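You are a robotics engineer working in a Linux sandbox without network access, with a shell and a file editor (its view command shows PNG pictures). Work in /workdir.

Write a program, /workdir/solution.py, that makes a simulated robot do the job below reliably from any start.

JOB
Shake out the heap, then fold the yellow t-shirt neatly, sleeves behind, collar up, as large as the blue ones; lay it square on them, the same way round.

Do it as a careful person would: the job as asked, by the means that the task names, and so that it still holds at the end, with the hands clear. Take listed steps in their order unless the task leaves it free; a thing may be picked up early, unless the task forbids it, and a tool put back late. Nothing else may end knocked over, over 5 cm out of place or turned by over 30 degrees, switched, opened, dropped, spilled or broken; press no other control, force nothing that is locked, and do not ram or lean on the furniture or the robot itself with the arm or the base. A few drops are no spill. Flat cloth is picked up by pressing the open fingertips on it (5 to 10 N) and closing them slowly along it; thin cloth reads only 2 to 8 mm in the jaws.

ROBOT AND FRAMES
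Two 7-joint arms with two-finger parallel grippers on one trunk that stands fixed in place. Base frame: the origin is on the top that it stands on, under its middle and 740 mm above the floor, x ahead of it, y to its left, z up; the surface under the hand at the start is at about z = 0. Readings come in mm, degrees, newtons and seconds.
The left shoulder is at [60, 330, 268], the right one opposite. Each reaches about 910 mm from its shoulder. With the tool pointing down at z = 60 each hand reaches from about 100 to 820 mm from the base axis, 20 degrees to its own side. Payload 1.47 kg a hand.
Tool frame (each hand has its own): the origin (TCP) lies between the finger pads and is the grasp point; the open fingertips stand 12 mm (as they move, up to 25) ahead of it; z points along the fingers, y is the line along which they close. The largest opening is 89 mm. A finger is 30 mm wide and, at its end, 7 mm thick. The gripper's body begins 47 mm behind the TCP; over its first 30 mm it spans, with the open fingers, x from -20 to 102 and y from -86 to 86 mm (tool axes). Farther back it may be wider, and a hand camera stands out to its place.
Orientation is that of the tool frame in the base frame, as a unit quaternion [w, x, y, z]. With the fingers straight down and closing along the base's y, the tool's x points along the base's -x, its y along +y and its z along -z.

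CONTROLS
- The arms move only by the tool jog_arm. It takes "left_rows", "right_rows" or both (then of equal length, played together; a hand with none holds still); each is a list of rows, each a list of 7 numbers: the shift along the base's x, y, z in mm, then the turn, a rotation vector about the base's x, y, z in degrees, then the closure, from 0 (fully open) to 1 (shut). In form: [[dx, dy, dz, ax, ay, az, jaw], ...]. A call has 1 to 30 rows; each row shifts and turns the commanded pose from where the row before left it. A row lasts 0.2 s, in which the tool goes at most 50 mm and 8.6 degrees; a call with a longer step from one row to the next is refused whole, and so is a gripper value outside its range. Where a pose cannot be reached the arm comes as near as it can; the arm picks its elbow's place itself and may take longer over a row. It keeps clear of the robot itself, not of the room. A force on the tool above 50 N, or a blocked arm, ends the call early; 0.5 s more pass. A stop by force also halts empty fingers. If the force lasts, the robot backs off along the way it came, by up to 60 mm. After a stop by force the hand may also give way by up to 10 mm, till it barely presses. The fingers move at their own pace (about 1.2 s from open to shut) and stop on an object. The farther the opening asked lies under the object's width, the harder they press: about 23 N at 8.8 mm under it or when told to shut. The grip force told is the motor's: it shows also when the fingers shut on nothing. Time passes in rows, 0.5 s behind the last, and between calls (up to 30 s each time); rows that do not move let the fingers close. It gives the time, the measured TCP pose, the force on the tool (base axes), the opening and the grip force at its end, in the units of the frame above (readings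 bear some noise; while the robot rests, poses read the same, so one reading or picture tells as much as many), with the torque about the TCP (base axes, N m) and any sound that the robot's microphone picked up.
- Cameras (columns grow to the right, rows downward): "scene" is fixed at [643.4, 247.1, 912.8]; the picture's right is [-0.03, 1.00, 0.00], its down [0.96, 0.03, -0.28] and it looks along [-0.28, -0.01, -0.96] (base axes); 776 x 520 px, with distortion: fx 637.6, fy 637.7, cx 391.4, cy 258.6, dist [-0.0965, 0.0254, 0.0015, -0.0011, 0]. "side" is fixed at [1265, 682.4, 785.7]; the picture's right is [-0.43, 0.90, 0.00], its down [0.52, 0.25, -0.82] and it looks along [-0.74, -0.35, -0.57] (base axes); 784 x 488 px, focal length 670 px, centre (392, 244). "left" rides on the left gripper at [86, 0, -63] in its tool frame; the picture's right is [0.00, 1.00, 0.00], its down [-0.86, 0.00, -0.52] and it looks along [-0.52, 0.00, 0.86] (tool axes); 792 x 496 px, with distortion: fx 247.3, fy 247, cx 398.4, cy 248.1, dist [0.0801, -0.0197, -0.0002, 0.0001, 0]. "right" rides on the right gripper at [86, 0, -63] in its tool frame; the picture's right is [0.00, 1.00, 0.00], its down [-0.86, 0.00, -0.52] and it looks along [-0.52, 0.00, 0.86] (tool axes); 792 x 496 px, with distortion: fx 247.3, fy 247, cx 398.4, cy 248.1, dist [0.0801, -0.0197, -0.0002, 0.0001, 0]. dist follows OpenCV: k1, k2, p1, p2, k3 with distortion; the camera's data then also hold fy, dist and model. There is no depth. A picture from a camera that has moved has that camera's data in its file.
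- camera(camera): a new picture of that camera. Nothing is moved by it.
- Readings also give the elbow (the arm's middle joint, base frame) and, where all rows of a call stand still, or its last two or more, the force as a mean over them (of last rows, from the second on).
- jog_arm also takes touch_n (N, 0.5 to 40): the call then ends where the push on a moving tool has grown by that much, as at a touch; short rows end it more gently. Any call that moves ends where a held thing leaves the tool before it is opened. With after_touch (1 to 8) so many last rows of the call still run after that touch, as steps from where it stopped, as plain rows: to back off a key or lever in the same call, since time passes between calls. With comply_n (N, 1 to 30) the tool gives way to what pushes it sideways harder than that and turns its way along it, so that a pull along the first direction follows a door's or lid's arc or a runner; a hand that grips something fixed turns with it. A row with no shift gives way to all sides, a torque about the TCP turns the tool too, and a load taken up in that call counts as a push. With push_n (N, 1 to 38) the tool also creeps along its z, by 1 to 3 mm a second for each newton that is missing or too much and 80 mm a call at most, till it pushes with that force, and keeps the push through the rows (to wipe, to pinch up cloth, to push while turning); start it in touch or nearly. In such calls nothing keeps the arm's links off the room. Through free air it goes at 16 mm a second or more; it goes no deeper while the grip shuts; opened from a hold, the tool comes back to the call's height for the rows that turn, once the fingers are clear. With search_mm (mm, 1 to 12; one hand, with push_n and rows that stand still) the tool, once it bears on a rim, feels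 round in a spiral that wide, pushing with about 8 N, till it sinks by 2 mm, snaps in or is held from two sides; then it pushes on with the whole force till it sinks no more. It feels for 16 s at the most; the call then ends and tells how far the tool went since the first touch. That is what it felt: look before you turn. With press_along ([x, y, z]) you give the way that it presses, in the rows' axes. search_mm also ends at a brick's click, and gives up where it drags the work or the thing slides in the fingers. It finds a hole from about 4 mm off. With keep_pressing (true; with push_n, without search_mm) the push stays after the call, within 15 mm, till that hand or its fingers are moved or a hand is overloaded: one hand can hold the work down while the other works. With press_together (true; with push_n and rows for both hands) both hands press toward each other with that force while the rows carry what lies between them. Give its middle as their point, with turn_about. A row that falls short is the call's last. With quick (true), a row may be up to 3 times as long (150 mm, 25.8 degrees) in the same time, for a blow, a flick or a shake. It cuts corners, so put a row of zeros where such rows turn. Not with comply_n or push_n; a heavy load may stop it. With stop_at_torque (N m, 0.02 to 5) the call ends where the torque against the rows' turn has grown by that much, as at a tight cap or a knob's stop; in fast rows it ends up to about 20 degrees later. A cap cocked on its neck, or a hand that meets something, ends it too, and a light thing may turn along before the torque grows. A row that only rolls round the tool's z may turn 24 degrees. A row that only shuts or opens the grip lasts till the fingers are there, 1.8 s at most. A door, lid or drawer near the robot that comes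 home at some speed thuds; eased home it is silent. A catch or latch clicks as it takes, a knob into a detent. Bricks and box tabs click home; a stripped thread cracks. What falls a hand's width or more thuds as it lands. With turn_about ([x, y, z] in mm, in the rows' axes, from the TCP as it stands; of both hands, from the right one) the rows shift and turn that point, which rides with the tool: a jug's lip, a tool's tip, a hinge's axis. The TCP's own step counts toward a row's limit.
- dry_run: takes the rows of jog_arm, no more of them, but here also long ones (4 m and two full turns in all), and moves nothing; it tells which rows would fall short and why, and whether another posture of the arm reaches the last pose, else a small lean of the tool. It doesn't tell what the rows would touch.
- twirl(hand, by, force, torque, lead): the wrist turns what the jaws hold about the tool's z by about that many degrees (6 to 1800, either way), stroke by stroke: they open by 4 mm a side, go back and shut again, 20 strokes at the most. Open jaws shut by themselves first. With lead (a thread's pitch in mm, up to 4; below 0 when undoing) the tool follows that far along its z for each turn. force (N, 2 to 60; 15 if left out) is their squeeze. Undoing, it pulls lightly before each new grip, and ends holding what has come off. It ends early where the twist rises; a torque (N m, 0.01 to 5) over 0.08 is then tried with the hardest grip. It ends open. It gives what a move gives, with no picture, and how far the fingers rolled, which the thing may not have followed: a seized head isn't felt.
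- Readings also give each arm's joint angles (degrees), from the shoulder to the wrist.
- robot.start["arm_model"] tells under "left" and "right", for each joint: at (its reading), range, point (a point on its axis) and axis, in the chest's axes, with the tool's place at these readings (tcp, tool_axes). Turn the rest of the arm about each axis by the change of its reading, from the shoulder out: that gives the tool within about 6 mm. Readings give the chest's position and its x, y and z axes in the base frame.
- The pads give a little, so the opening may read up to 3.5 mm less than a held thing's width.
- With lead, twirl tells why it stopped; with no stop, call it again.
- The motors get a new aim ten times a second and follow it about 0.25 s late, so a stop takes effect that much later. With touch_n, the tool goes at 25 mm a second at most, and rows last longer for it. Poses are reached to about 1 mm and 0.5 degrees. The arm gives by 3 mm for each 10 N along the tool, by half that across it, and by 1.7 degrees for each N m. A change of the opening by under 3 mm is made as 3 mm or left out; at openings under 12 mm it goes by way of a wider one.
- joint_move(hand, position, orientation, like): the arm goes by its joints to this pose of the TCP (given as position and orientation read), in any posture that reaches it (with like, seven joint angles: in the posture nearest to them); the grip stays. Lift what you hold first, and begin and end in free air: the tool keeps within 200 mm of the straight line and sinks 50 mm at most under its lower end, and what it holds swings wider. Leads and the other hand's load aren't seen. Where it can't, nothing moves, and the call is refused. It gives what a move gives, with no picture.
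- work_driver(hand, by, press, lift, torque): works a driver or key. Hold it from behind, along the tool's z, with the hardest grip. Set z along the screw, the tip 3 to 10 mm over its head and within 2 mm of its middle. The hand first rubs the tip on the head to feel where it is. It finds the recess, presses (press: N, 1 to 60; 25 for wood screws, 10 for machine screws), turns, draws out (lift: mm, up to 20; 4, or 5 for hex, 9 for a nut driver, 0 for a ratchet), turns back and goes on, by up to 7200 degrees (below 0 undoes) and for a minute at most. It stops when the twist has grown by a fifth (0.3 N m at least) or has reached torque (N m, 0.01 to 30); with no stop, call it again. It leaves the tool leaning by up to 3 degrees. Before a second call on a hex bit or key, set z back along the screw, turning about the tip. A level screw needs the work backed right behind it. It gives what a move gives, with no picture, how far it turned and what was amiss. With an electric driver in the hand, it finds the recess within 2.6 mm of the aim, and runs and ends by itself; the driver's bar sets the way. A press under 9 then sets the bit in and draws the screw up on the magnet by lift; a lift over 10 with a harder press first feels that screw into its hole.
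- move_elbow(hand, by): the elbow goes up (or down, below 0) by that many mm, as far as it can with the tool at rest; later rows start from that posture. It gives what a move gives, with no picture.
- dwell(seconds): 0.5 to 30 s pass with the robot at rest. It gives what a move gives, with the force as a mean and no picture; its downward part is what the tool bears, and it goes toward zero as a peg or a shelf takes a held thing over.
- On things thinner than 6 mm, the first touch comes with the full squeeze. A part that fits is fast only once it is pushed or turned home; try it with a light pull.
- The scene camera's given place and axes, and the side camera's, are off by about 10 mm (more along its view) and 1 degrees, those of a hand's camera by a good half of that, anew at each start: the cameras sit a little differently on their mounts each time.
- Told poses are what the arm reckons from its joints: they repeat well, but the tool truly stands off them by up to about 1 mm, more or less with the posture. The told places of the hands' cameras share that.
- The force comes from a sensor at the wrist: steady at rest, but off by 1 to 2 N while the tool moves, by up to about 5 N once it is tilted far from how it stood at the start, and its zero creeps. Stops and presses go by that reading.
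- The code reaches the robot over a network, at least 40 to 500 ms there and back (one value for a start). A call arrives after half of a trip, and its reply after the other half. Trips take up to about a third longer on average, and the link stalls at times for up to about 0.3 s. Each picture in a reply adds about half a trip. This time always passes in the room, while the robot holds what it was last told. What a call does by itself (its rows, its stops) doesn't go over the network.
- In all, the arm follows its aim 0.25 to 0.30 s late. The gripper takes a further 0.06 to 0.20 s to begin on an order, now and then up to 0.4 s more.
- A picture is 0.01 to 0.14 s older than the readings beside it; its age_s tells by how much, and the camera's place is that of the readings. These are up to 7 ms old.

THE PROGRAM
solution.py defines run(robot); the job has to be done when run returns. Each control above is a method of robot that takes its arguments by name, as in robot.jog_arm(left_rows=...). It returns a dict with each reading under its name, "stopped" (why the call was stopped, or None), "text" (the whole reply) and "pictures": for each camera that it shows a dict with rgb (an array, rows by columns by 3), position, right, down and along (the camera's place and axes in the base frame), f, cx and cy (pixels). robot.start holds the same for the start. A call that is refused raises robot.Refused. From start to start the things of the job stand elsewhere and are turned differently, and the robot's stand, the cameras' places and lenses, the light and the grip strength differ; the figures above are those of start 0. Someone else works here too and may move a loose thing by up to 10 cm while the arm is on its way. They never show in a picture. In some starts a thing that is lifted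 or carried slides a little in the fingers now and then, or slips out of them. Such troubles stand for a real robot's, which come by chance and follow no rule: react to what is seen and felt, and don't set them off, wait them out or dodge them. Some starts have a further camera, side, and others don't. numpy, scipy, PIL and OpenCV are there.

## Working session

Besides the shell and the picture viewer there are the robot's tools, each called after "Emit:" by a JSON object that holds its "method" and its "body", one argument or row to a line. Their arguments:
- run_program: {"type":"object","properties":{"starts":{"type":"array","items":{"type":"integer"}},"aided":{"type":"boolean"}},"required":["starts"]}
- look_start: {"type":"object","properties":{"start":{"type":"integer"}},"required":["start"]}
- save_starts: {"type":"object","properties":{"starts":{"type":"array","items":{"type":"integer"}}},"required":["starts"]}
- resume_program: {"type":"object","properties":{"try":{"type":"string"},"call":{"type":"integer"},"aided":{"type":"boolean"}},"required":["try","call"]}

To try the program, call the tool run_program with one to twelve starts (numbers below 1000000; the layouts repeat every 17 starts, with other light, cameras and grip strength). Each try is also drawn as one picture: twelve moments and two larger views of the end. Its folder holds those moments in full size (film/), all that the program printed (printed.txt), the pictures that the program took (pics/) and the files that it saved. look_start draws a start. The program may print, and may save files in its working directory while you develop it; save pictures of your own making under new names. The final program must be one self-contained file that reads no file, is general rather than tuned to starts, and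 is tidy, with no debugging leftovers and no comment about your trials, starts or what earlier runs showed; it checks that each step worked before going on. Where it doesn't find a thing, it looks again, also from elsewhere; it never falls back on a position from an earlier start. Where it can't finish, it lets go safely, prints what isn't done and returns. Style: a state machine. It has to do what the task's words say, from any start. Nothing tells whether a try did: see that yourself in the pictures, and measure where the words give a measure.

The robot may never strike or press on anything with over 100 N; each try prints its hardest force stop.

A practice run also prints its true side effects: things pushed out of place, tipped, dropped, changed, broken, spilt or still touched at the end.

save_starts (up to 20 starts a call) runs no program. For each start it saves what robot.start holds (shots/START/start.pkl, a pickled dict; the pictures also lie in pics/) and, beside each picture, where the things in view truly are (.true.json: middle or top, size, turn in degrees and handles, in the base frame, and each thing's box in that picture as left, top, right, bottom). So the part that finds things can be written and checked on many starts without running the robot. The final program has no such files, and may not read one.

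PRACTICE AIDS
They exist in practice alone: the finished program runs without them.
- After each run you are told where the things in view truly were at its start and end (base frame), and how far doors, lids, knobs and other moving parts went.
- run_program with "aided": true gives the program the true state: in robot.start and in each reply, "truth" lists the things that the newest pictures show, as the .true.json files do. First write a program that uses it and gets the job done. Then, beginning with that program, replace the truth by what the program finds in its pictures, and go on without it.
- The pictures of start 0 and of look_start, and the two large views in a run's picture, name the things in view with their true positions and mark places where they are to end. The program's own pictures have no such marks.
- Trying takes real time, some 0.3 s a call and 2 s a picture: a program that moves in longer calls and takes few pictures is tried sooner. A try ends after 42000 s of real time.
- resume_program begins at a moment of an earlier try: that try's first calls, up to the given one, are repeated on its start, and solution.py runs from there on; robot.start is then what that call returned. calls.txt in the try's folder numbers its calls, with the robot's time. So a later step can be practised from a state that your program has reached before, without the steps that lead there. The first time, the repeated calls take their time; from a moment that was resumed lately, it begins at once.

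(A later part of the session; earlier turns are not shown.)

```bash
cd /workdir; sed -n 158,200p src/b_arm.py; cat src/c_body.py
```

```text
def winding(centres):
    """How far an arm with these spheres is wound round the pole."""
    x, y, z = np.moveaxis(centres, -1, 0)
    return np.unwrap(np.arctan2(y, x + 0.235 * np.maximum(z - 100, 0)))[..., -1]


def sag(frame, opening):
    """How far the lowest corner of the fingertips of a leaning hand lies under their middle."""
    return np.abs(frame[..., 2, :2]) @ [15, opening / 2 + 4]


def easy_lean(away):
    """How far the tool had best lean outward at points this far from its arm's foot: more where high or far."""
    radius, z = norm(away[..., :2]), away[..., 2]
    return np.maximum(np.clip((z - 200) * 0.22, 0, 75) * np.clip((radius - 220) / 250, 0, 1),
                      np.clip((np.hypot(radius, 0.5 * z) - 660) * 0.27, 0, 70))


class Planner:
    """Finds postures and paths that keep the arms off the room, the pole and each other."""

    def __init__(self, arms, room):
        self.arms, self.room = arms, room
        self.rng = np.random.default_rng(0)
        self.known = collections.defaultdict(list)      # the settings of courses found so far, by their length
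        # What stays of an arm wherever it is moved aside: its column and the room round its shoulder.
        rank = np.arange(len(RADII))
        column = np.where(rank[:, None] < 4, UP * (45 + 70 * rank[:, None]),
                          55 * heading(60.0 * rank) + UP * (270 + 60 * ((rank[:, None] - 4) // 6)))
        self.columns = {hand: arm.base + column for hand, arm in arms.items()}
        # What hanging cloth has to pass: x, y and radius of the feet, the pole and the bar on it.
        self.posts = np.array([(*arm.base[:2], 52) for arm in arms.values()] + [(0, 0, 46), (-70, 0, 36)])

    def gaps(self, centres, others=None):
        """The gaps from an arm's spheres to the room, to its own shoulder and to the other arm's spheres."""
        own = sphere_gaps(centres[..., WRIST:, :], RADII[WRIST:], centres[..., :SHOULDER + 1, :], RADII[:SHOULDER + 1])
        between = [] if others is None else [sphere_gaps(centres, RADII, others, RADII)]
        return np.concatenate([self.room.gaps(centres)[..., 4:], own - OWN_MARGIN, *between], -1)

    def clearance(self, hand, q, others=None):
        return self.gaps(self.arms[hand].spheres(q), others).min(-1)

    def faults(self, hand, q, miss, gaps):


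# ---------------------------------------------------------------- the controls

WIDEST = 89.0
CAMERA_PLACE = np.array([86.0, 0.0, -63.0 - TIP])
CAMERA_AXES = np.array([[0, 1, 0], [-0.857, 0, -0.515], [-0.515, 0, 0.857]])
# The outline of an open finger as its hand's camera sees it, from the middle of its pad.
FINGER_OUTLINE = np.array([(-14.8, 0.4, -18), (-14.8, 0.4, 12), (14.8, 0.4, 12), (14.8, 8.3, 12), (14.8, 8.5, -4)])


def camera_shift(view, opening):
    """How far a hand's camera sits off its told place, in its own axes, by where the dark fingers show."""
    corners = FINGER_OUTLINE + [0, opening / 2, -TIP]
    points = np.concatenate([np.linspace(a, b, 8)[1:-1] for a, b in zip(corners, corners[1:])])
    along = np.repeat(np.diff(corners, axis=0), 6, 0)
    local = (np.r_[points, points * [1, -1, 1]] - CAMERA_PLACE) @ CAMERA_AXES.T
    outward = unit(np.cross(np.r_[along, -along * [1, -1, 1]] @ CAMERA_AXES.T, local))
    shade, shift = np.log(view.rgb.mean(2, dtype=np.float32) + 10), np.zeros(3)
    for step, reach in ((2.5, 2.5), (0.8, 1.0), (0.25, 0.6)):
        shifts = shift + step * np.array(list(itertools.product(range(-7, 8), repeat=3)))
        smooth = cv2.GaussianBlur(shade, (0, 0), reach)
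        beside, on = (cv2.remap(smooth, view.pixels(local - shifts[:, None] + d * outward), None, cv2.INTER_LINEAR)
                      for d in (reach, -reach))
        contrast = np.tanh(beside - on).mean(1)
        shift = shifts[contrast.argmax()]
    return shift * (contrast.max() > 0.3)


def each(value, hand):
    return value[hand] if isinstance(value, dict) else value


class Body:
    """The robot's controls with its newest readings."""

    def __init__(self, robot):
        self.robot, self.now = robot, robot.start
        chest = np.array(robot.start["chest position"], float)
        self.arms = {hand: Arm(robot.start["arm_model"][hand], chest, hand == "left") for hand in HANDS}
        self.opening = {hand: WIDEST for hand in HANDS}
        self.camera_shifts = {hand: camera_shift(View(robot.start["pictures"][hand]), robot.start[hand + "_width"])
                              for hand in HANDS}

    def call(self, control, **arguments):
        self.now = getattr(self.robot, control)(**arguments)
        return self.now

    def look(self, camera):
        view = View(self.robot.camera(camera=camera)["pictures"][camera])
        view.position += self.camera_shifts.get(camera, np.zeros(3)) @ view.axes
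        return view

    def pose(self, hand):
        w, x, y, z = self.now[hand + "_orientation"]
        frame = Rotation.from_quat([x, y, z, w]).as_matrix()
        return self.now[hand + "_position"] + TIP * frame[:, 2], frame

    def posture(self, hand):
        return np.radians(self.now[hand + "_joint angles"])

    def spheres(self, hand):
        return self.arms[hand].spheres(self.posture(hand)[None])[0]

    def width(self, hand):
        return self.now[hand + "_width"]

    def swing(self, hand, goal, splits=3):
        """Go straight by the joints to a posture, in pieces that keep the tool near a straight line."""
        start = self.posture(hand)
        if np.abs(goal - start).max() < 0.02:
            return
        steps = np.linspace(0, 1, 13)[:, None]
        path, frames = self.arms[hand].pose(start + steps * (goal - start))
        direct = (segment_distance(path, path[0], path[-1]).max() < 150
                  and path[:, 2].min() > min(path[0, 2], path[-1, 2]) - 35)
        if (direct or not splits) and self.arms[hand].plain(goal[None])[0]:
            x, y, z, w = Rotation.from_matrix(frames[-1]).as_quat()
            with contextlib.suppress(self.robot.Refused):
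                reply = self.call("joint_move", hand=hand, position=(path[-1] - TIP * frames[-1, :, 2]).tolist(),
                                  orientation=[float(w), float(x), float(y), float(z)],
                                  like=np.degrees(goal).tolist())
                if reply["stopped"]:
                    raise Trouble(f"the {hand} arm was stopped: {reply['stopped']}")
                return
        if not splits:
            Rows(self, [hand]).to({hand: (path[-1], frames[-1])}).play()
            return
        self.swing(hand, (start + goal) / 2, splits - 1)
        if np.abs(self.posture(hand) - (start + goal) / 2).max() < 0.2:
            self.swing(hand, goal, splits - 1)


class Rows:
    """Rows for one hand or both, built from poses and then played."""

    def __init__(self, body, hands):
        self.body = body
        self.poses = {hand: body.pose(hand) for hand in hands}
        self.opening = {hand: body.opening[hand] for hand in hands}
        self.rows = {hand: [] for hand in hands}

    def to(self, poses, speed=240.0, opening=None, least=1):
        """Go to the poses at a speed in mm/s, the jaws going evenly to an opening, or each to its own."""
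        shifts = {hand: place - self.poses[hand][0] - TIP * (frame - self.poses[hand][1])[:, 2]
                  for hand, (place, frame) in poses.items()}
        turns = {hand: np.degrees(turn_between(self.poses[hand][1], poses[hand][1])) for hand in poses}
        count = max(least, *(int(np.ceil(max(norm(shifts[hand]) * 5 / speed, norm(turns[hand]) / max(8.2, speed / 30))))
                             for hand in poses))
        for hand in poses:
            goal = self.opening[hand] if opening is None else each(opening, hand)
            for gap in np.linspace(self.opening[hand], goal, count + 1)[1:]:
                self.rows[hand].append(np.r_[shifts[hand] / count, turns[hand] / count, 1 - gap / WIDEST])
            self.poses[hand], self.opening[hand] = poses[hand], goal
        return self

    def by(self, shift, speed=240.0, opening=None, least=1):
        """Shift all hands alike, or each by its own shift."""
        return self.to({hand: (place + each(shift, hand), frame) for hand, (place, frame) in self.poses.items()},
                       speed, opening, least)

    def along(self, course, stages, speeds):
        for stage, speed in zip(stages, np.broadcast_to(speeds, len(stages))):
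            self.to(course.poses(stage), speed)
        return self

    def rest(self, count):
        return self.by(np.zeros(3), least=count)

    def shortfall(self):
        """By how many mm the robot foresees that the rows would fall short."""
        with contextlib.suppress(self.body.robot.Refused):
            reply = self.body.robot.dry_run(**{hand + "_rows": np.array(rows).tolist() for hand, rows in self.rows.items()})
            return max(map(float, re.findall(r"short by ([\d.]+) mm", reply["text"])), default=0)
        return 0

    def play(self, **options):
        rows = {hand: np.array(rows) for hand, rows in self.rows.items()}
        aims = {hand: np.array(self.body.now[hand + "_position"]) for hand in rows}
        for first in range(0, len(next(iter(rows.values()))), 30):
            part = {hand: rows[hand][first:first + 30] for hand in rows}
            if any(norm(r[:, :3]).max() > 49.9 or norm(r[:, 3:6]).max() > 8.5 for r in part.values()):
                options["quick"] = True
            reply = self.body.call("jog_arm", **{hand + "_rows": part[hand].tolist() for hand in part}, **options)
            for hand in part:
                reached = part[hand][-1, 6] == part[hand][0, 6] or not reply["stopped"]
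                self.body.opening[hand] = (1 - part[hand][-1, 6]) * WIDEST if reached else self.body.width(hand)
            if "left the tool" in (reply["stopped"] or ""):
                raise Slip("the cloth has slipped out of a hand")
            if reply["stopped"] and "touch_n" not in options:
                raise Trouble(f"the move was stopped: {reply['stopped']}")
            if reply["stopped"]:
                return
            for hand in part:
                aims[hand] = aims[hand] + part[hand][:, :3].sum(0)
                if "push_n" not in options and norm(reply[hand + "_position"] - aims[hand]) > 45:
                    raise Trouble(f"the {hand} hand did not get where it was sent")
```

```bash
cd /workdir; cat src/e_moves.py
```

```text
# ---------------------------------------------------------------- moving the hands

PINCH_FORCE, TAUT = 5.0, 3.0
GIVE = 12.0                 # the hands come this much nearer again once the cloth is taut
HANDLING = 12.0             # the cost of having to take the shirt once more
DEPTH = 11.0                # how far inside an edge the middle of the jaws is set
HOVER = 105.0
STEEPEST = 54.0             # the most that the tool may lean in a pinch


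class Reach:
    """A coarse table of how hard it is for a hand to be at a place, with its best lean."""
    LEVELS = np.array([5, 140, 280, 420, 560, 700])
    LINE = np.arange(-960, 961, 40.0)

    def __init__(self, planner, hand):
        arm = planner.arms[hand]
        self.base = arm.base
        cells = np.stack(np.meshgrid(self.LINE, self.LINE, self.LEVELS, indexing="ij"), -1)
        near = (norm(cells[..., :2]) < 960) & (planner.room.on_table(cells + arm.base) > -330)
        away = cells[near]
        costs = np.full(len(away), 40.0)
        for extra, swivel in ((0, 0), (25, 0), (-25, 0), (0, 0.6), (0, -0.6), (0, 1.1), (0, -1.1)):
            hard = (costs > 2) & (norm(away) < (850 if swivel else 1200))
            low, around = away[hard, 2] < 100, bearing(away[hard])
            lean = np.minimum(easy_lean(away[hard]) + extra, np.where(low, STEEPEST, 90))
            q, miss = arm.postures(away[hard] + arm.base, tool_down(around, lean, around), swivel)
            strain = planner.strain(hand, q, miss, planner.columns[other(hand)])
            costs[hard] = np.minimum(costs[hard], strain + (lean / np.where(low, 25, 70)) ** 2 + 2 * swivel ** 2)
        self.costs = np.full(near.shape, 40.0)
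        self.costs[near] = np.minimum(costs + (np.maximum(240 - norm(away[:, :2]), 0) / 55) ** 2, 40)

    def cost(self, points):
        x, y, z = np.moveaxis(points - self.base, -1, 0)
        index = [(x - self.LINE[0]) / 40, (y - self.LINE[0]) / 40, np.interp(z, self.LEVELS, range(len(self.LEVELS)))]
        return ndi.map_coordinates(self.costs, np.reshape(index, (3, -1)), order=1, mode="nearest").reshape(x.shape)

    def path_cost(self, paths):
        """The worst cost along paths (..., stages, 3); the arm cannot sweep through the pole."""
        away = paths - self.base
        beside, beyond = away @ np.cross(UP, -self.base) > 0, away @ unit(-self.base) > norm(self.base) - 40
        swept = (beside[..., 1:] != beside[..., :-1]) & (beyond[..., 1:] | beyond[..., :-1])
        return self.cost(paths).max(-1) + 40 * swept.any(-1)

    def bones(self, points):
        """Roughly where the arm is, from the upper arm to the gripper, with its hand at these points."""
        away, shoulder = points - self.base, self.base + 268 * UP
        lean = np.radians(easy_lean(away))[..., None]
        back = np.cos(lean) * UP - np.sin(lean) * unit(away * [1, 1, 0])
        wrist = points + 272 * back
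        span = wrist - shoulder
        rise = np.sqrt(np.maximum(345 ** 2 - norm(span) ** 2 / 4, 0))[..., None]
        elbow = shoulder + 0.46 * span + rise * unit(UP - unit(span) * unit(span)[..., 2:])
        return np.stack([(shoulder + elbow) / 2, elbow, (2 * elbow + wrist) / 3, (elbow + 2 * wrist) / 3, wrist,
                         points + 170 * back, points + 70 * back], -2)


class Grip:
    """A grasp of an edge with all its layers: one finger stands on the cloth and stays there,
    the other is set down beside the cloth and sweeps the edge against the first."""

    def __init__(self, edge, outward, depth=DEPTH, play=15.0):
        self.outward, self.opening, self.play = unit(at_height(outward, 0)), 2 * depth + 12, play
        self.middle = edge - depth * self.outward
        self.held = self.middle - 0.4 * self.opening * self.outward

    def yaws(self, base):
        """The tool's yaws that close the jaws across the edge, the easier first. A tool that has to lean
        far must close across its lean instead, so that both fingers touch."""
        radial = bearing(self.held - base)
        turn = wrap(2 * (bearing(self.outward) + 90 - radial)) / 2
        allowed = np.interp(easy_lean(self.middle - base), [3, 15, 35], [90, 45, 12])
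        if allowed < 90:
            return [radial + np.clip(turn, -allowed, allowed)]
        return [radial + turn, radial + turn - np.copysign(180, turn)]

    def keys(self, yaw, base):
        pitch = min(22 + easy_lean(self.middle - base), STEEPEST)
        lean = -6 * (self.outward @ heading(yaw + 90)) * heading(yaw + 90)
        return [Key(self.middle + UP * HOVER, yaw, (12, pitch + 10, self.play + 10), lean),
                Key(self.middle, yaw, (0, pitch, self.play), lean)]


def lean_apart(keys):
    """Where two hands come close, point their fingers toward each other so that the wrists have room."""
    for rank, pair in enumerate(zip(*keys.values()) if len(keys) == 2 else ()):
        for key, partner in (pair, pair[::-1]):
            toward = (partner.position - key.position) * [1, 1, 0]
            lean = np.clip((230 - norm(toward)) / 5, 0, 18) * unit(toward)
            key.lean = key.lean + ((lean @ heading(key.yaw)) * heading(key.yaw) if rank == 1 else lean)
    return keys


Lookout = collections.namedtuple("Lookout", "cost hand posture eye seen")


class Handler:
    """Moves the hands about, looks with them, pinches cloth and lets it go."""

    def __init__(self, body, room):
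        self.body, self.room = body, room
        self.planner, self.edges = Planner(body.arms, room), TableEdges(room)
        self.rng = self.planner.rng
        self.reach = {hand: Reach(self.planner, hand) for hand in HANDS}
        self.bases = {hand: arm.base for hand, arm in body.arms.items()}

    def free(self, points, over_edge=0.0, over_pile=0.0):
        """How far the points lie from the walls and the robot's feet, and from the table's edges and the pile,
        which they may overlap by so much."""
        gaps = [norm(points[..., :2] - post[:2]) - post[2] - 12 for post in self.planner.posts[:3]]
        return np.minimum.reduce(gaps + [self.room.from_walls(points), self.room.on_table(points) + over_edge,
                                         self.room.pile.outside(points) + over_pile])

    def footing(self, points):
        """How far the points lie from where the fingers find nothing level to press on."""
        return np.minimum(self.free(points, 0, 500), np.abs(self.room.pile.outside(points)))

    def pair_cost(self, left, right):
        """How hard it is for the two hands to go along these paths (..., stages, 3) without the arms meeting."""
        cost = np.array(self.reach["left"].path_cost(left) + self.reach["right"].path_cost(right))
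        near = cost < 40
        left, right = self.reach["left"].bones(left[near]), self.reach["right"].bones(right[near])
        cost[near] += (np.maximum(175 - sphere_gaps(left, 0, right, 0).min((1, 2)), 0) / 20) ** 2
        return cost

    # ---- going about with empty hands

    def steps(self, goals):
        """Joint moves that bring the hands to these postures in turn; where they block each other, one steps aside."""
        body, planner = self.body, self.planner

        def orders():
            yield list(goals.items())
            yield list(goals.items())[::-1]
            for hand in HANDS * 3:
                busy = np.linspace(body.posture(other(hand)), goals[other(hand)], 9)
                refuge = self.aside(hand, busy, False)
                if refuge is not None:
                    yield [(hand, refuge), (other(hand), goals[other(hand)]), (hand, goals[hand])]
            for hand, last in zip(HANDS * 4, np.repeat(HANDS * 2, 2)):
                yield [*((arm, planner.tucked(arm)) for arm in (hand, other(hand))),
                       *((arm, goals[arm]) for arm in (other(last), last))]

        for order in orders():
            stands = {hand: body.posture(hand) for hand in HANDS}
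            steps = []
            for hand, goal in order:
                if np.abs(goal - stands[hand]).max() < 0.02:
                    continue
                others = body.arms[other(hand)].spheres(stands[other(hand)][None])[0]
                clear = planner.clearance(hand, goal[None], others)[0] > 4
                route = planner.route(hand, stands[hand], goal, others, HOVER) if clear else None
                if route is None:
                    break
                steps += [(hand, posture) for posture in route]
                stands[hand] = goal
            else:
                return steps
        raise Trouble("there is no free way for the arms")

    def travel(self, goals):
        """Bring empty hands to these postures, planning anew where an arm comes out otherwise than asked."""
        goals = {**{hand: self.body.posture(hand) for hand in HANDS}, **goals}
        for _ in range(4):
            for hand, posture in self.steps(goals):
                self.body.swing(hand, posture)
                arrived = posture is goals[hand] or np.array_equal(posture, goals[hand])
                if arrived:
                    goals[hand] = self.body.posture(hand)
                if np.abs(self.body.posture(hand) - posture).max() > 0.2:
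                    break
            else:
                return
        raise Trouble("the arms do not take the postures asked")

    def resting(self, hand, count):
        """Postures in which an empty hand may wait, its present one first, and their misses."""
        arm, rng = self.body.arms[hand], self.rng
        around = rng.uniform(-150, 150, count)
        places = arm.base + heading(around) * rng.uniform(220, 500, (count, 1)) + UP * rng.uniform(180, 310, (count, 1))
        q, miss = arm.postures(places, tool_down(around + rng.uniform(-60, 60, count)), rng.normal(0, 0.3, count))
        miss += 99 * ~arm.plain(q)
        q[0], miss[0] = self.body.posture(hand), 0
        return q, miss

    def aside(self, hand, postures, carrying=True):
        """A posture for an idle hand, clear of the other arm in these postures and of what hangs from it; or None."""
        arm, now = self.body.arms[hand], self.body.posture(hand)
        q, miss = self.resting(hand, 250)
        busy = self.body.arms[other(hand)].spheres(postures)[:, 4:]
        cloth = np.array([at_height(p, z) for p in busy[:, -1] for z in np.arange(0, p[2], 130)])
        centres = arm.spheres(q)[:, 4:]
        gap = sphere_gaps(centres, RADII[4:], busy.reshape(-1, 3), np.tile(RADII[4:], len(busy))).min(1)
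        brush = sphere_gaps(centres, RADII[4:], cloth, 0).min(1) if carrying else np.inf
        strain = self.planner.strain(hand, q, miss)
        cost = strain + (np.maximum(70 - gap, 0) / 20) ** 2 + (np.maximum(150 - brush, 0) / 50) ** 2 + self.effort(now, q)
        cost[0] -= 1
        best = cost.argmin()
        return q[best] if gap[best] > 20 and strain[best] < 10 else None

    @staticmethod
    def effort(start, goals):
        """How far the postures are from the start; swinging the whole arm round counts most, above all past the pole."""
        past_pole = (goals[..., 0] + 0.7 * goals[..., 2] > 1.85) != (start[0] + 0.7 * start[2] > 1.85)
        return 0.5 * np.abs(goals - start).max(-1) + 0.8 * (goals[..., 0] - start[0]) ** 2 + 4 * past_pole

    def lookout(self, hand, points, weights, others, watcher=None, plumb=False):
        """A posture in which the hand's camera sees the most of the points, from as steeply above as can be.
        It is not to hide them from a watcher."""
        arm, count = self.body.arms[hand], 260
        middle = np.average(points, 0, weights + 1e-6)
        size = np.clip(norm(points - middle).max(), 170, 330)
        aside = self.rng.normal(size=(count, 3)) * [130, 130, 0] + (arm.base - middle) * self.rng.uniform(0, 0.7, (count, 1)) ** 2
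        eyes = middle + aside * self.rng.uniform(1 - plumb, 1, (count, 1)) ** 3
        eyes[:, 2] = size * self.rng.uniform(1.15, 1.9, count).clip(260 / size, 600 / size) + 60 * plumb
        level = tool_down(bearing(eyes - arm.base) + self.rng.uniform(-130, 130, count))
        aim = unit(middle + self.rng.normal(size=(count, 3)) * [40, 40, 0] - eyes)
        pivot = np.cross(level @ unit([-0.33, 0, 0.94]), aim)
        frames = spin(unit(pivot) * np.arcsin(norm(pivot))[:, None]) @ level
        places = eyes - frames @ CAMERA_PLACE
        q, miss = arm.postures(places, frames, self.rng.normal(0, 0.3, count))
        miss += 99 * ~arm.plain(q)
        if watcher:
            # The second arm may as well stay where it is, or step aside, if it cannot see more.
            q[:40], miss[:40] = self.resting(hand, 40)
            places[:40], frames[:40] = arm.pose(q[:40])
            eyes = places + frames @ CAMERA_PLACE
        centres = arm.spheres(q)
        local = (points - eyes[:, None]) @ frames @ CAMERA_AXES.T
        seen = (np.abs(local[..., 0]) < 1.35 * local[..., 2]) & (np.abs(local[..., 1]) < 0.9 * local[..., 2])
        seen &= unhidden(eyes, points, own_blinds(centres, places, frames))
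        seen &= unhidden(eyes, points, np.r_[POLE_SPHERES, with_radii(others, RADII + 12)])
        steep = np.abs(unit(eyes[:, None] - points)[..., 2])
        strain = self.planner.strain(hand, q, miss, others)
        cost = (strain + 100 * (strain > 5) + 0.5 * self.effort(self.body.posture(hand), q) + 30 * (places[:, 2] < 175)
                + 12 * (1 - seen * steep ** 1.5) @ weights + plumb * (norm((eyes - middle)[:, :2]) / 12 + 40 * (~seen).mean(1)))
        if watcher:
            cost += 40 * (~unhidden(np.tile(watcher.eye, (count, 1)), points, with_radii(centres, RADII + 20))).mean(1)
        best = cost.argmin()
        return Lookout(cost[best], hand, q[best], eyes[best], seen[best])

    def vantage(self, points, plumb=False):
        """The better lookout of the two hands."""
        weights = np.full(len(points), 1 / len(points))
        return min(self.lookout(hand, points, weights, self.planner.columns[other(hand)], plumb=plumb) for hand in HANDS)

    def view(self, camera):
        """A new picture, with the spheres that may hide things in it."""
        view = self.body.look(camera)
        view.blinds = np.concatenate([POLE_SPHERES] + [
            own_blinds(self.body.spheres(hand), *self.body.pose(hand)) if hand == camera
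            else with_radii(self.body.spheres(hand), RADII + 14) for hand in HANDS])
        if camera in HANDS:
            self.edges.add(view)
        return view

    def survey(self, points, vantage=None):
        """Views of the points from both hands and from the scene camera, the best first.
        Where one hand's vantage is given, the other hand only keeps out of its way."""
        points = points[self.rng.permutation(len(points))[:90]]
        for _ in range(5):
            first = vantage or self.vantage(points)
            weights = np.zeros(len(points)) if vantage else (6 - 5 * first.seen) / (6 - 5 * first.seen).sum()
            others = self.body.arms[first.hand].spheres(first.posture[None])[0]
            second = self.lookout(other(first.hand), points, weights, others, first)
            if second.cost < 100:
                self.travel({second.hand: second.posture, first.hand: first.posture})
                return [self.view(camera) for camera in (first.hand, second.hand, "scene")]
        raise Trouble("the hands find no place to look from")

    # ---- pinching and carrying

    def hands_for(self, grips):
        """Ways to give one grip or two to the hands: the easier first, with its cost."""
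        places = np.array([[grip.middle] for grip in grips])
        if len(grips) == 1:
            ways = [(self.reach[hand].path_cost(places[0]), {hand: grips[0]}) for hand in HANDS]
        else:
            ways = zip(self.pair_cost(places, places[::-1]), (dict(zip(HANDS, grips)), dict(zip(HANDS, grips[::-1]))))
        return sorted((way for way in ways if way[0] < 38), key=by_cost)

    def plan(self, grips, design):
        """The best course that begins with these grips, or None.
        The design gives the keys after the pinch from a hand's name and its yaw there."""
        drafts = []
        for yaws in itertools.product(*(grip.yaws(self.bases[hand]) for hand, grip in grips.items())):
            keys = {hand: grips[hand].keys(yaw, self.bases[hand]) + design(hand, yaw) for hand, yaw in zip(grips, yaws)}
            drafts.append(Course(self.planner, lean_apart(keys)).draft())
        drafts.sort(key=lambda course: course.cost)
        for done, course in enumerate(drafts[:3], 1):
            if course.polish().strain < 3 * done:
                break
        for course in sorted(drafts, key=lambda course: course.cost):
            if course.strain < 10 and course.prove():
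                course.grips = grips
                self.planner.known[len(course.play)].append(course.settled)
                return course
        return None

    def approach(self, course):
        """Bring the hands to the course's first key, and an idle one out of the way."""
        goals = {hand: postures[0] for hand, postures in course.postures.items()}
        if len(goals) == 1:
            hand, = goals
            goals = {other(hand): self.aside(other(hand), course.postures[hand]), **goals}
            if goals[other(hand)] is None:
                raise Trouble("there is no place for the idle arm")
        self.travel(goals)
        self.check_course(course, 0)
        if Rows(self.body, course.hands).along(course, range(1, course.count), 1e5).shortfall() > 12:
            raise Trouble("the robot foresees that its arms would fall short")

    def go_on(self, course, key):
        return course.go_on(key, {hand: self.body.posture(hand) for hand in course.hands})

    def check_course(self, course, key):
        if not self.go_on(course, key):
            raise Trouble("the arms cannot go on from the postures they took")

    def pinch(self, course):
        """Come down to the course's second key, press lightly and shut the jaws."""
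        grips = course.grips
        down, openings = course.poses(1), {hand: grip.opening for hand, grip in grips.items()}
        near = {hand: (place + (sag(frame, openings[hand]) - sag(frame, 8.0)) * UP, frame)
                for hand, (place, frame) in down.items()}
        above = {hand: (place + 25 * UP, frame) for hand, (place, frame) in near.items()}
        Rows(self.body, grips).to(above, 150, openings, 3).to(near, 125).play()
        inward = {hand: frame[:, 1] * (frame[:, 1] @ (grips[hand].held - grips[hand].middle)) * [1, 1, 0]
                  for hand, (_, frame) in down.items()}
        Rows(self.body, grips).rest(3).by(inward, opening=0.0).play(push_n=PINCH_FORCE, press_along=[0, 0, -1])

    def holding(self, least=1.0):
        """The hands that have at least so much cloth between shut jaws."""
        return [hand for hand in HANDS if self.body.opening[hand] < 1 and self.body.width(hand) > least]

    def carry(self, course, stages, speeds, homeward=False):
        """Go through stages of the course. If the cloth slips from one hand, the other lays it down all the same:
        at the course's end or, if homeward, where it was taken. Arms that get stuck take it back too."""
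        held = self.holding()
        try:
            Rows(self.body, course.hands).along(course, stages, speeds).play()
            if self.holding() != held:
                raise Slip("the cloth is no longer in the jaws")
        except Trouble as trouble:
            if self.holding():
                homeward = homeward or not isinstance(trouble, Slip)
                now = min(np.arange(1, max(stages) + 0.1, 0.25), key=lambda stage: sum(
                    norm(place - self.body.pose(hand)[0]) for hand, (place, _) in course.poses(stage).items()))
                rest = [now, *(range(int(now), 1, -1) if homeward else range(int(now) + 1, course.count - 2))]
                Rows(self.body, course.hands).along(course, rest, 300).play()
                self.let_go(course, *((0.8, 0) if homeward else ()))
            raise

    def stretch(self, course, key):
        """Move the hands apart to a key's span, or till the cloth is taut, and narrow the rest of the course by as much.
        If the arms cannot go on so close together, one of them lets go."""
        wanted, rows = course.poses(key), Rows(self.body, HANDS)
        line = wanted["left"][0] - wanted["right"][0]
        ends = {hand: wanted[hand][0] + unit(line) * side * GIVE / 2 for hand, side in zip(HANDS, (1, -1))}
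        rows.by({hand: ends[hand] - self.body.pose(hand)[0] for hand in HANDS}, 50).play(touch_n=TAUT)
        short = norm(line) + GIVE - norm(self.body.pose("left")[0] - self.body.pose("right")[0])
        planned, settled = course.places, course.settled
        course.widen(-short)
        if not self.go_on(course, key):
            Rows(self.body, [min(HANDS, key=self.body.width)]).by(0 * UP, opening=40.0).play()
            course.places, course.settled = planned, settled
            Rows(self.body, HANDS).along(course, [key], 200).play()
            self.check_course(course, key)

    def let_go(self, course, *stages):
        """Open a little, stroke the pinched cloth flat on the way to the last key but one, and leave by the last."""
        stroke, leave = (course.poses(stage) for stage in stages or (course.count - 2, course.count - 1))
        gap = max(self.body.width(hand) for hand in course.hands) + 20
        rise = {hand: (sag(frame, gap + 6) - sag(frame, 0) + 0.5) * UP for hand, (_, frame) in stroke.items()}
        (Rows(self.body, course.hands).by(rise, opening=gap, least=2)
         .to({hand: (place + rise[hand], frame) for hand, (place, frame) in stroke.items()}, 120)
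         .to(leave, 250, WIDEST).play())

    def let_go_anywhere(self):
        """After a trouble: lower what hangs from the hands, open them and rise clear of the table."""
        body = self.body
        busy = [hand for hand in HANDS if body.opening[hand] < WIDEST - 5 or body.pose(hand)[0][2] < HOVER - 15]
        if not busy:
            return
        heights = {hand: body.pose(hand)[0][2] for hand in busy}
        down = {hand: self.vertical(hand, min(HOVER - heights[hand], 0) * bool(self.holding())) + UP for hand in busy}
        Rows(body, busy).by(down).by(2 * UP, opening={hand: max(body.opening[hand], 40) for hand in busy}, least=3).play()
        up = {hand: self.vertical(hand, max(HOVER + 20 - body.pose(hand)[0][2], 0)) + UP for hand in busy}
        Rows(body, busy).by(up, 150).by(2 * UP, opening=WIDEST, least=2).play()

    def vertical(self, hand, wanted):
        """As much of a shift straight up or down as the arm has room for."""
        arm, others, q = self.body.arms[hand], self.body.spheres(other(hand)), self.body.posture(hand)[None]
        (place, frame), reached = arm.pose(q), 0.0
        allowed = max(self.planner.strain(hand, q, np.zeros(1), others)[0] + 2, 12)
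        for shift in np.linspace(0, wanted, 9)[1:]:
            q, miss = arm.follow(q, place + shift * UP, frame, 3)
            if self.planner.strain(hand, q, miss, others)[0] > allowed:
                break
            reached = shift
        return reached * UP
```

```bash
cd /workdir; sed -n 1,250p src/f_plans.py
```

```text
# ---------------------------------------------------------------- planning the folds

FLAP_CREEP = 3.0        # a side's fold comes out this much inside the line that the cloth is mirrored about
CREASE_ROLL = 30.0      # the length of cloth that the last fold takes up
STROKE = 28.0           # how far the fingers stroke on after letting go
# The arc of a fold: the shares of the way, of the height and of the hand's turn, and how far the fingers lean back.
FOLD_ARC = ((0.1, 0.48, 0.05, 0), (0.25, 0.9, 0.22, 5), (0.5, 1, 0.6, 14), (0.75, 0.87, 0.9, 20), (0.9, 0.43, 1, 24))


def leaning_key(place, yaw, back, base, loose, roam=(0, 0, 0, 0)):
    """A key with the fingers leaning along back. Far from the arm's foot the reach decides the lean instead."""
    forced = easy_lean(place - base)
    return Key(place, yaw, np.add(loose, (forced, forced, 0)), back * max(1 - forced / 30, 0), roam)


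def closing_keys(place, yaw, ahead, base, swing=15, stroke=STROKE):
    """Set the cloth down with the fingers leaning back, stroke on ahead and leave."""
    down = leaning_key(place, yaw, -24 * ahead, base, (26, 26, swing))
    beyond = place + stroke * ahead
    return [down, Key(beyond + 2 * UP, yaw, lean=down.lean), leaning_key(beyond + HOVER * UP, yaw, -12 * ahead, base, (35, 35, swing + 10))]


def fold_keys(grip, yaw, base, target, highest, pull):
    """Carry an edge over to the target, turning it as its mirror image turns and pulling it along the crease.
    The arc is as low as lets the cloth peel off the table without dragging."""
    way = target - grip.held
    height, crease = min(0.8 * max(norm(way[:2]) / 2, 28), highest), bearing(way) + 90
    twist, ahead = wrap(2 * (crease - bearing(grip.outward) - 90)), heading(2 * crease - bearing(grip.outward))
    arc = [leaning_key(grip.held + share * way + rise * height * UP + min(5 * share, 1) * pull, yaw + turned * twist,
                       -lean * ahead, base, (12 + lean + 0.12 * rise * height, 28, 15 + abs(twist) / 6))
           for share, rise, turned, lean in FOLD_ARC]
    return arc + closing_keys(target + pull / 2, yaw + twist, ahead, base, 15 + abs(twist) / 9)


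def side_profile(outline, frame, side):
    """Places up the shirt, and how far out its edge lies at each."""
    ups = np.arange(14, 432, 8.0)
    return ups, np.array([outline.extent(frame.at((0, up)), side * frame.side) for up in ups])


def hem_line(outline, frame, outs):
    """How far up the frame the hem lies, at these distances from the middle."""
    return 100 - np.median([outline.extent(frame.at((out, 100)), -frame.up) for out in outs])


class Folder:
    """Plans the folds from the shirt's outline."""

    def __init__(self, handler, size):
        self.handler, self.size = handler, size

    def plan(self, targets):
        """The course that takes one grip or two to their targets, or None."""
        for _, grips in self.handler.hands_for(list(targets)):
            course = self.handler.plan(grips, lambda hand, yaw: fold_keys(
                grips[hand], yaw, self.handler.bases[hand], *targets[grips[hand]]))
            if course:
                return course
        return None

    def side(self, outline, frame, side, line, second):
        """Courses that fold a side in along a line: by its hem and its sleeve, at once if both hands can reach,
        or else by where it still sticks out most."""
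        ups, outs = side_profile(outline, frame, side)
        hem = hem_line(outline, frame, side * (line - np.array([15, 30]))) + 16
        sleeve, worst = (outs - 500 * (np.abs(ups - SLEEVE_TIP[1] - 5) > 55)).argmax(), (outs - ups / 20).argmax()
        edges = [(outline.extent(frame.at((0, hem)), side * frame.side), hem, 9, 11),
                 (outs[sleeve] - 3, ups[sleeve], 11, 11 + 12 * second)]
        edges = ([edge for edge in edges if edge[0] > line + 28]
                 or [(outs[worst], ups[worst] + 6, np.clip((outs[worst] - line) / 2.2, 8, 11), 13)])
        targets = {}
        for out, up, depth, height in edges:
            grip = Grip(frame.at((side * out, up)) + 3 * UP, side * frame.side, depth)
            held = side * frame.local(grip.held)[0]
            targets[grip] = frame.at((side * min(2 * (line + FLAP_CREEP) - held, held - 10), up)) + height * UP, 100, 0 * UP
        both = self.plan(targets)
        courses = [both] if both or len(targets) == 1 else [self.plan({grip: targets[grip]}) for grip in targets]
        if not all(courses):
            raise NoWay("the arms cannot fold the side in where the shirt lies")
        return courses

    def half(self, outline, frame):
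        """The course that brings the shoulders over onto the hem, and where the folded shirt will lie."""
        (ups, right), (_, left) = (side_profile(outline, frame, side) for side in (1, -1))
        slope, offset = np.polyfit(ups[2:-3], (right - left)[2:-3] / 2, 1)
        frame = Frame(frame.at((offset, 0)), frame.angle - np.degrees(slope))
        hem = hem_line(outline, frame, (-80, -40, 0, 40, 80))
        top = 200 + np.mean([outline.extent(frame.at((side * NECK_SIDE[0], 200)), frame.up) for side in (1, -1)])
        crease = min(top - self.size[1], (hem + top) / 2) - CREASE_ROLL / 2
        targets = {}
        for side in (1, -1):
            outward = heading(frame.angle - 45 * side)
            grip = Grip(outline.tip(frame.at((side * self.size[0] / 2, top - 25)), outward) + 6 * UP, outward, 13)
            out, up = frame.local(grip.held)
            targets[grip] = frame.at((out, 2 * crease - up)) + 22 * UP, 68, 10 * side * frame.side
        course = self.plan(targets)
        if course is None:
            raise NoWay("the arms cannot fold the shirt in half where it lies")
        return course, Box(frame.at((0, crease - self.size[1] / 2 + 18)), frame.angle + 180, self.size)

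    def cost(self, frames):
        """Roughly how hard the three folds are for shirts that lie flat in these frames."""
        def paths(held, targets):
            return [frames.at([a, np.add(a, b) / 2, b]) + [[0, 0, 5], [0, 0, 60], [0, 0, 15]] for a, b in zip(held, targets)]

        def both(a, b):
            return np.minimum(self.handler.pair_cost(a, b), self.handler.pair_cost(b, a))

        cost = both(*paths([(85, 425), (-85, 425)], [(85, 20), (-85, 20)]))
        for side in (1, -1):
            pair = paths([(side * 150, 16), (side * 235, 345)], [(side * 30, 16), (side * -55, 345)])
            singly = sum(np.minimum(*(reach.path_cost(path) for reach in self.handler.reach.values())) for path in pair)
            cost = cost + np.minimum(both(*pair), singly + HANDLING)
        return cost


# ---------------------------------------------------------------- planning the way of the folded shirt to the pile

PACKET_HEIGHT = 20.0
DRAW_UP_TO = 300.0
DRAG = 25.0             # the folded shirt is drawn this far along the pile after it is set down, to straighten it
SHOULDER_DEPTH = 22.0   # the hem may show from under the shoulders, so the jaws must reach well in to hold both
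GYRATION = 86.0         # how far from its middle the friction under the folded shirt acts
SPREAD = 4.0            # each of two hands pulls this far outward to keep the edge between them taut


def line_angle(left, right):
    """How far the line from the right hand to the left one is turned from that of the shoulders."""
    return wrap(bearing(left - right) - 90)


Gate = collections.namedtuple("Gate", "hand middle way")


def gateway(feet, start, goal):
    """The gate between the pole and an arm's foot that a way leads through, and its direction there; or None."""
    for hand, foot in feet.items():
        across = unit(np.cross(UP, foot))
        before, after = across @ start, across @ goal
        if before * after < 0 and -10 < (start + (goal - start) * before / (before - after)) @ unit(foot) < norm(foot) + 150:
            return Gate(hand, foot / 2, across * np.sign(after))
    return None


def trailed(packet, held, target):
    """Where a folded shirt comes to lie that is drawn straight to a target by one point: it follows like a trailer."""
    lever, way = at_height(held - packet.origin, 0), at_height(target - held, 0)
    askew = np.radians(wrap(bearing(way) - bearing(lever)))
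    turn = askew - 2 * np.arctan(np.tan(askew / 2) * np.exp(-norm(way) * norm(lever) / (GYRATION ** 2 + lever @ lever)))
    return Box(target - spin(turn * UP) @ lever, packet.angle + np.degrees(turn), packet.size)


Move = collections.namedtuple("Move", "course goal lifted")


class Carrier:
    """The hands draw the folded shirt onto the pile by an edge. Where they cannot, they lift it by its shoulders
    and lay it down, crease first, on the pile or short of it, from where it can be drawn on."""
    LANDINGS = ((0, 0), (0, 0), (40, 0), (80, 0), (120, 25), (120, -25), (250, 0))      # how short, how much turned

    def __init__(self, handler, size):
        self.handler, self.room, self.size = handler, handler.room, size

    def misfit(self, packet):
        """How far the worst edge of the folded shirt lies from the pile's."""
        corners = self.room.pile.local(packet.corners())
        return max(np.abs(corners.max(0) - self.size / 2).max(), np.abs(corners.min(0) + self.size / 2).max())

    def cost(self, packets):
        """Roughly how hard it is to lift folded shirts that lie so, with the hands the right way round for the pile."""
        pile, costs = self.room.pile, []
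        for side in (1, -1):
            left, right = (packets.at([(out, 100), (out, -50), (out, -95)]) + np.outer([10, 190, 280], UP)
                           for out in (85 * side, -85 * side))
            crossed = np.maximum(abs(line_angle(side * pile.side, 0 * UP)) - 80, 0) / 15
            costs.append(self.handler.pair_cost(left, right) + crossed ** 2)
        return np.minimum(*costs) + norm(packets.origin - pile.origin) / 400

    def grip(self, edge, outward, depth):
        """A grip of the folded shirt's edge; None where the fingers would meet a flank of the pile."""
        outside = self.room.pile.outside(edge - np.outer([-10, depth, 2 * depth + 10], outward))
        on_pile = outside[-1] < -10
        return Grip(edge + (10 + on_pile * self.room.pile.height) * UP, outward, depth, 25) if on_pile or outside.min() > 25 else None

    def edge_grips(self, outline, packet):
        """Grips along the upper edge."""
        edges = [packet.at((out, outline.extent(packet.at((out, 0)), packet.up)))
                 for out in np.linspace(-1, 1, 9) * min(packet.size[0] / 2 - 32, 75)]
        return list(filter(None, (self.grip(edge, packet.up, 15) for edge in edges)))

    def shoulder_holds(self, outline, packet):
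        """Ways for the hands to take the two corners at the collar."""
        ways = {side: heading(packet.angle - 45 * side) for side in (1, -1)}
        corners = [self.grip(outline.tip(packet.at(packet.size / 2 * (side, 1)), way), way, SHOULDER_DEPTH) for side, way in ways.items()]
        holds = self.handler.hands_for(corners) if all(corners) else []
        return [grips for cost, grips in holds if cost < holds[0][0] + 12 and self.handler.plan(grips, lambda hand, yaw: [])]

    def plan(self, outline, packet):
        """The next move toward the pile."""
        pile, misfit, draw = self.room.pile, self.misfit(packet), self.draw(outline, packet)
        if draw and self.misfit(draw.goal) < 0.3 * misfit + 12 and misfit < DRAW_UP_TO:
            return draw
        for (short, turn), grips in itertools.product(self.LANDINGS, self.shoulder_holds(outline, packet)):
            goal = Box(pile.origin + short * heading(pile.angle + turn / 2), pile.angle + turn, packet.size)
            if self.misfit(goal) < max(misfit - 20, 20) and self.has_room(goal):
                course = self.handler.plan(grips, functools.partial(self.lift_keys, grips, packet, goal))
                if course and (not short or self.draw(drawn(goal.corners()), goal)):
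                    return Move(course, goal, True)
        if draw:
            return draw
        raise NoWay("the arms cannot bring the folded shirt to the pile from there")

    def has_room(self, packets):
        edges = np.r_[CORNERS, (CORNERS + np.roll(CORNERS, 1, 0)) / 2] * packets.size / 2
        return self.handler.free(packets.at(edges), 30, 500).min() > -12

    def lift_keys(self, grips, packet, goal, hand, yaw):
        """Lift till the shirt hangs, set its crease down just beyond the goal's far edge and draw it down into place.
        It passes a gate edge on; the arm that has to reach round the pole follows, and keeps its wrist near the gate."""
        grip, base, ground = grips[hand], self.handler.bases[hand], self.room.ground
        local, line = packet.local(grip.held), line_angle(grips["left"].held, grips["right"].held)
        hang, turn = packet.size[1] / 2 + local[1], wrap(line + goal.angle - packet.angle) - line
        low, far, near = ground(packet.origin), ground(goal.at((0, -80))), ground(goal.at(local))
        top, gate = hang + max(low, far) + 25, gateway(self.handler.bases, packet.origin, goal.at((0, 60)))

        def key(frame, turned, back, z, roam=(0, 0, 0, 0)):
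            place = frame.at(local + [SPREAD * np.sign(local[0]), -back]) + z * UP
            beyond = at_height(place - gate.middle, 0) if gate and gate.hand != hand and frame is goal else 0 * UP
            return Key(place, yaw + turned, np.array([15, 28, 25]) + np.array([0.2, 0.14, 0.1]) * z + easy_lean(place - base) * np.array([1, 1, 0]),
                       unit(beyond) * min(0.15 * norm(beyond), 45), roam)

        keys = [key(packet, 0, 0.2 * hang, 0.35 * hang + low), key(packet, 0, 0.7 * hang, 0.9 * hang + low, (20, 20, 0, 6)),
                key(packet, 0, 0.9 * hang, top, (50, 50, 0, 15))]
        for step in (-130, 0) if gate else ():
            turned = line_angle(gate.way if gate.hand == "left" else -gate.way, 0 * UP) - line
            keys.append(key(Frame(gate.middle + step * gate.way, packet.angle + turned), turned, local[1], top + 30, (90, 90, 40, 35)))
        keys += [key(goal, turn, hang + DRAG, top, (12, 12, 8, 4)), key(goal, turn, hang + DRAG, 0.88 * hang + far),
                 key(goal, turn, 0.55 * hang + DRAG, 0.45 * hang + max(far, near)), key(goal, turn, 10 + DRAG, near + 34)]
        ahead = heading(bearing(grip.outward) + turn)
        return keys + closing_keys(key(goal, turn, -4, near + 18).position, yaw + turn, ahead, base, 35, 0.8 * grip.opening)

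    def draw(self, outline, packet):
        """The move that best draws the shirt toward the pile; or None."""
        rated = []
        for cost, grips, start, goal in self.draws(outline, packet):
            end = goal.facing(goal.angle + packet.angle - start.angle)
            if self.misfit(end) < self.misfit(packet) - 5 and self.has_room(start.toward(goal, np.linspace(0.1, 1, 10))):
                rated.append((cost + (self.misfit(end) / 8) ** 2, grips, start, goal, end))
```

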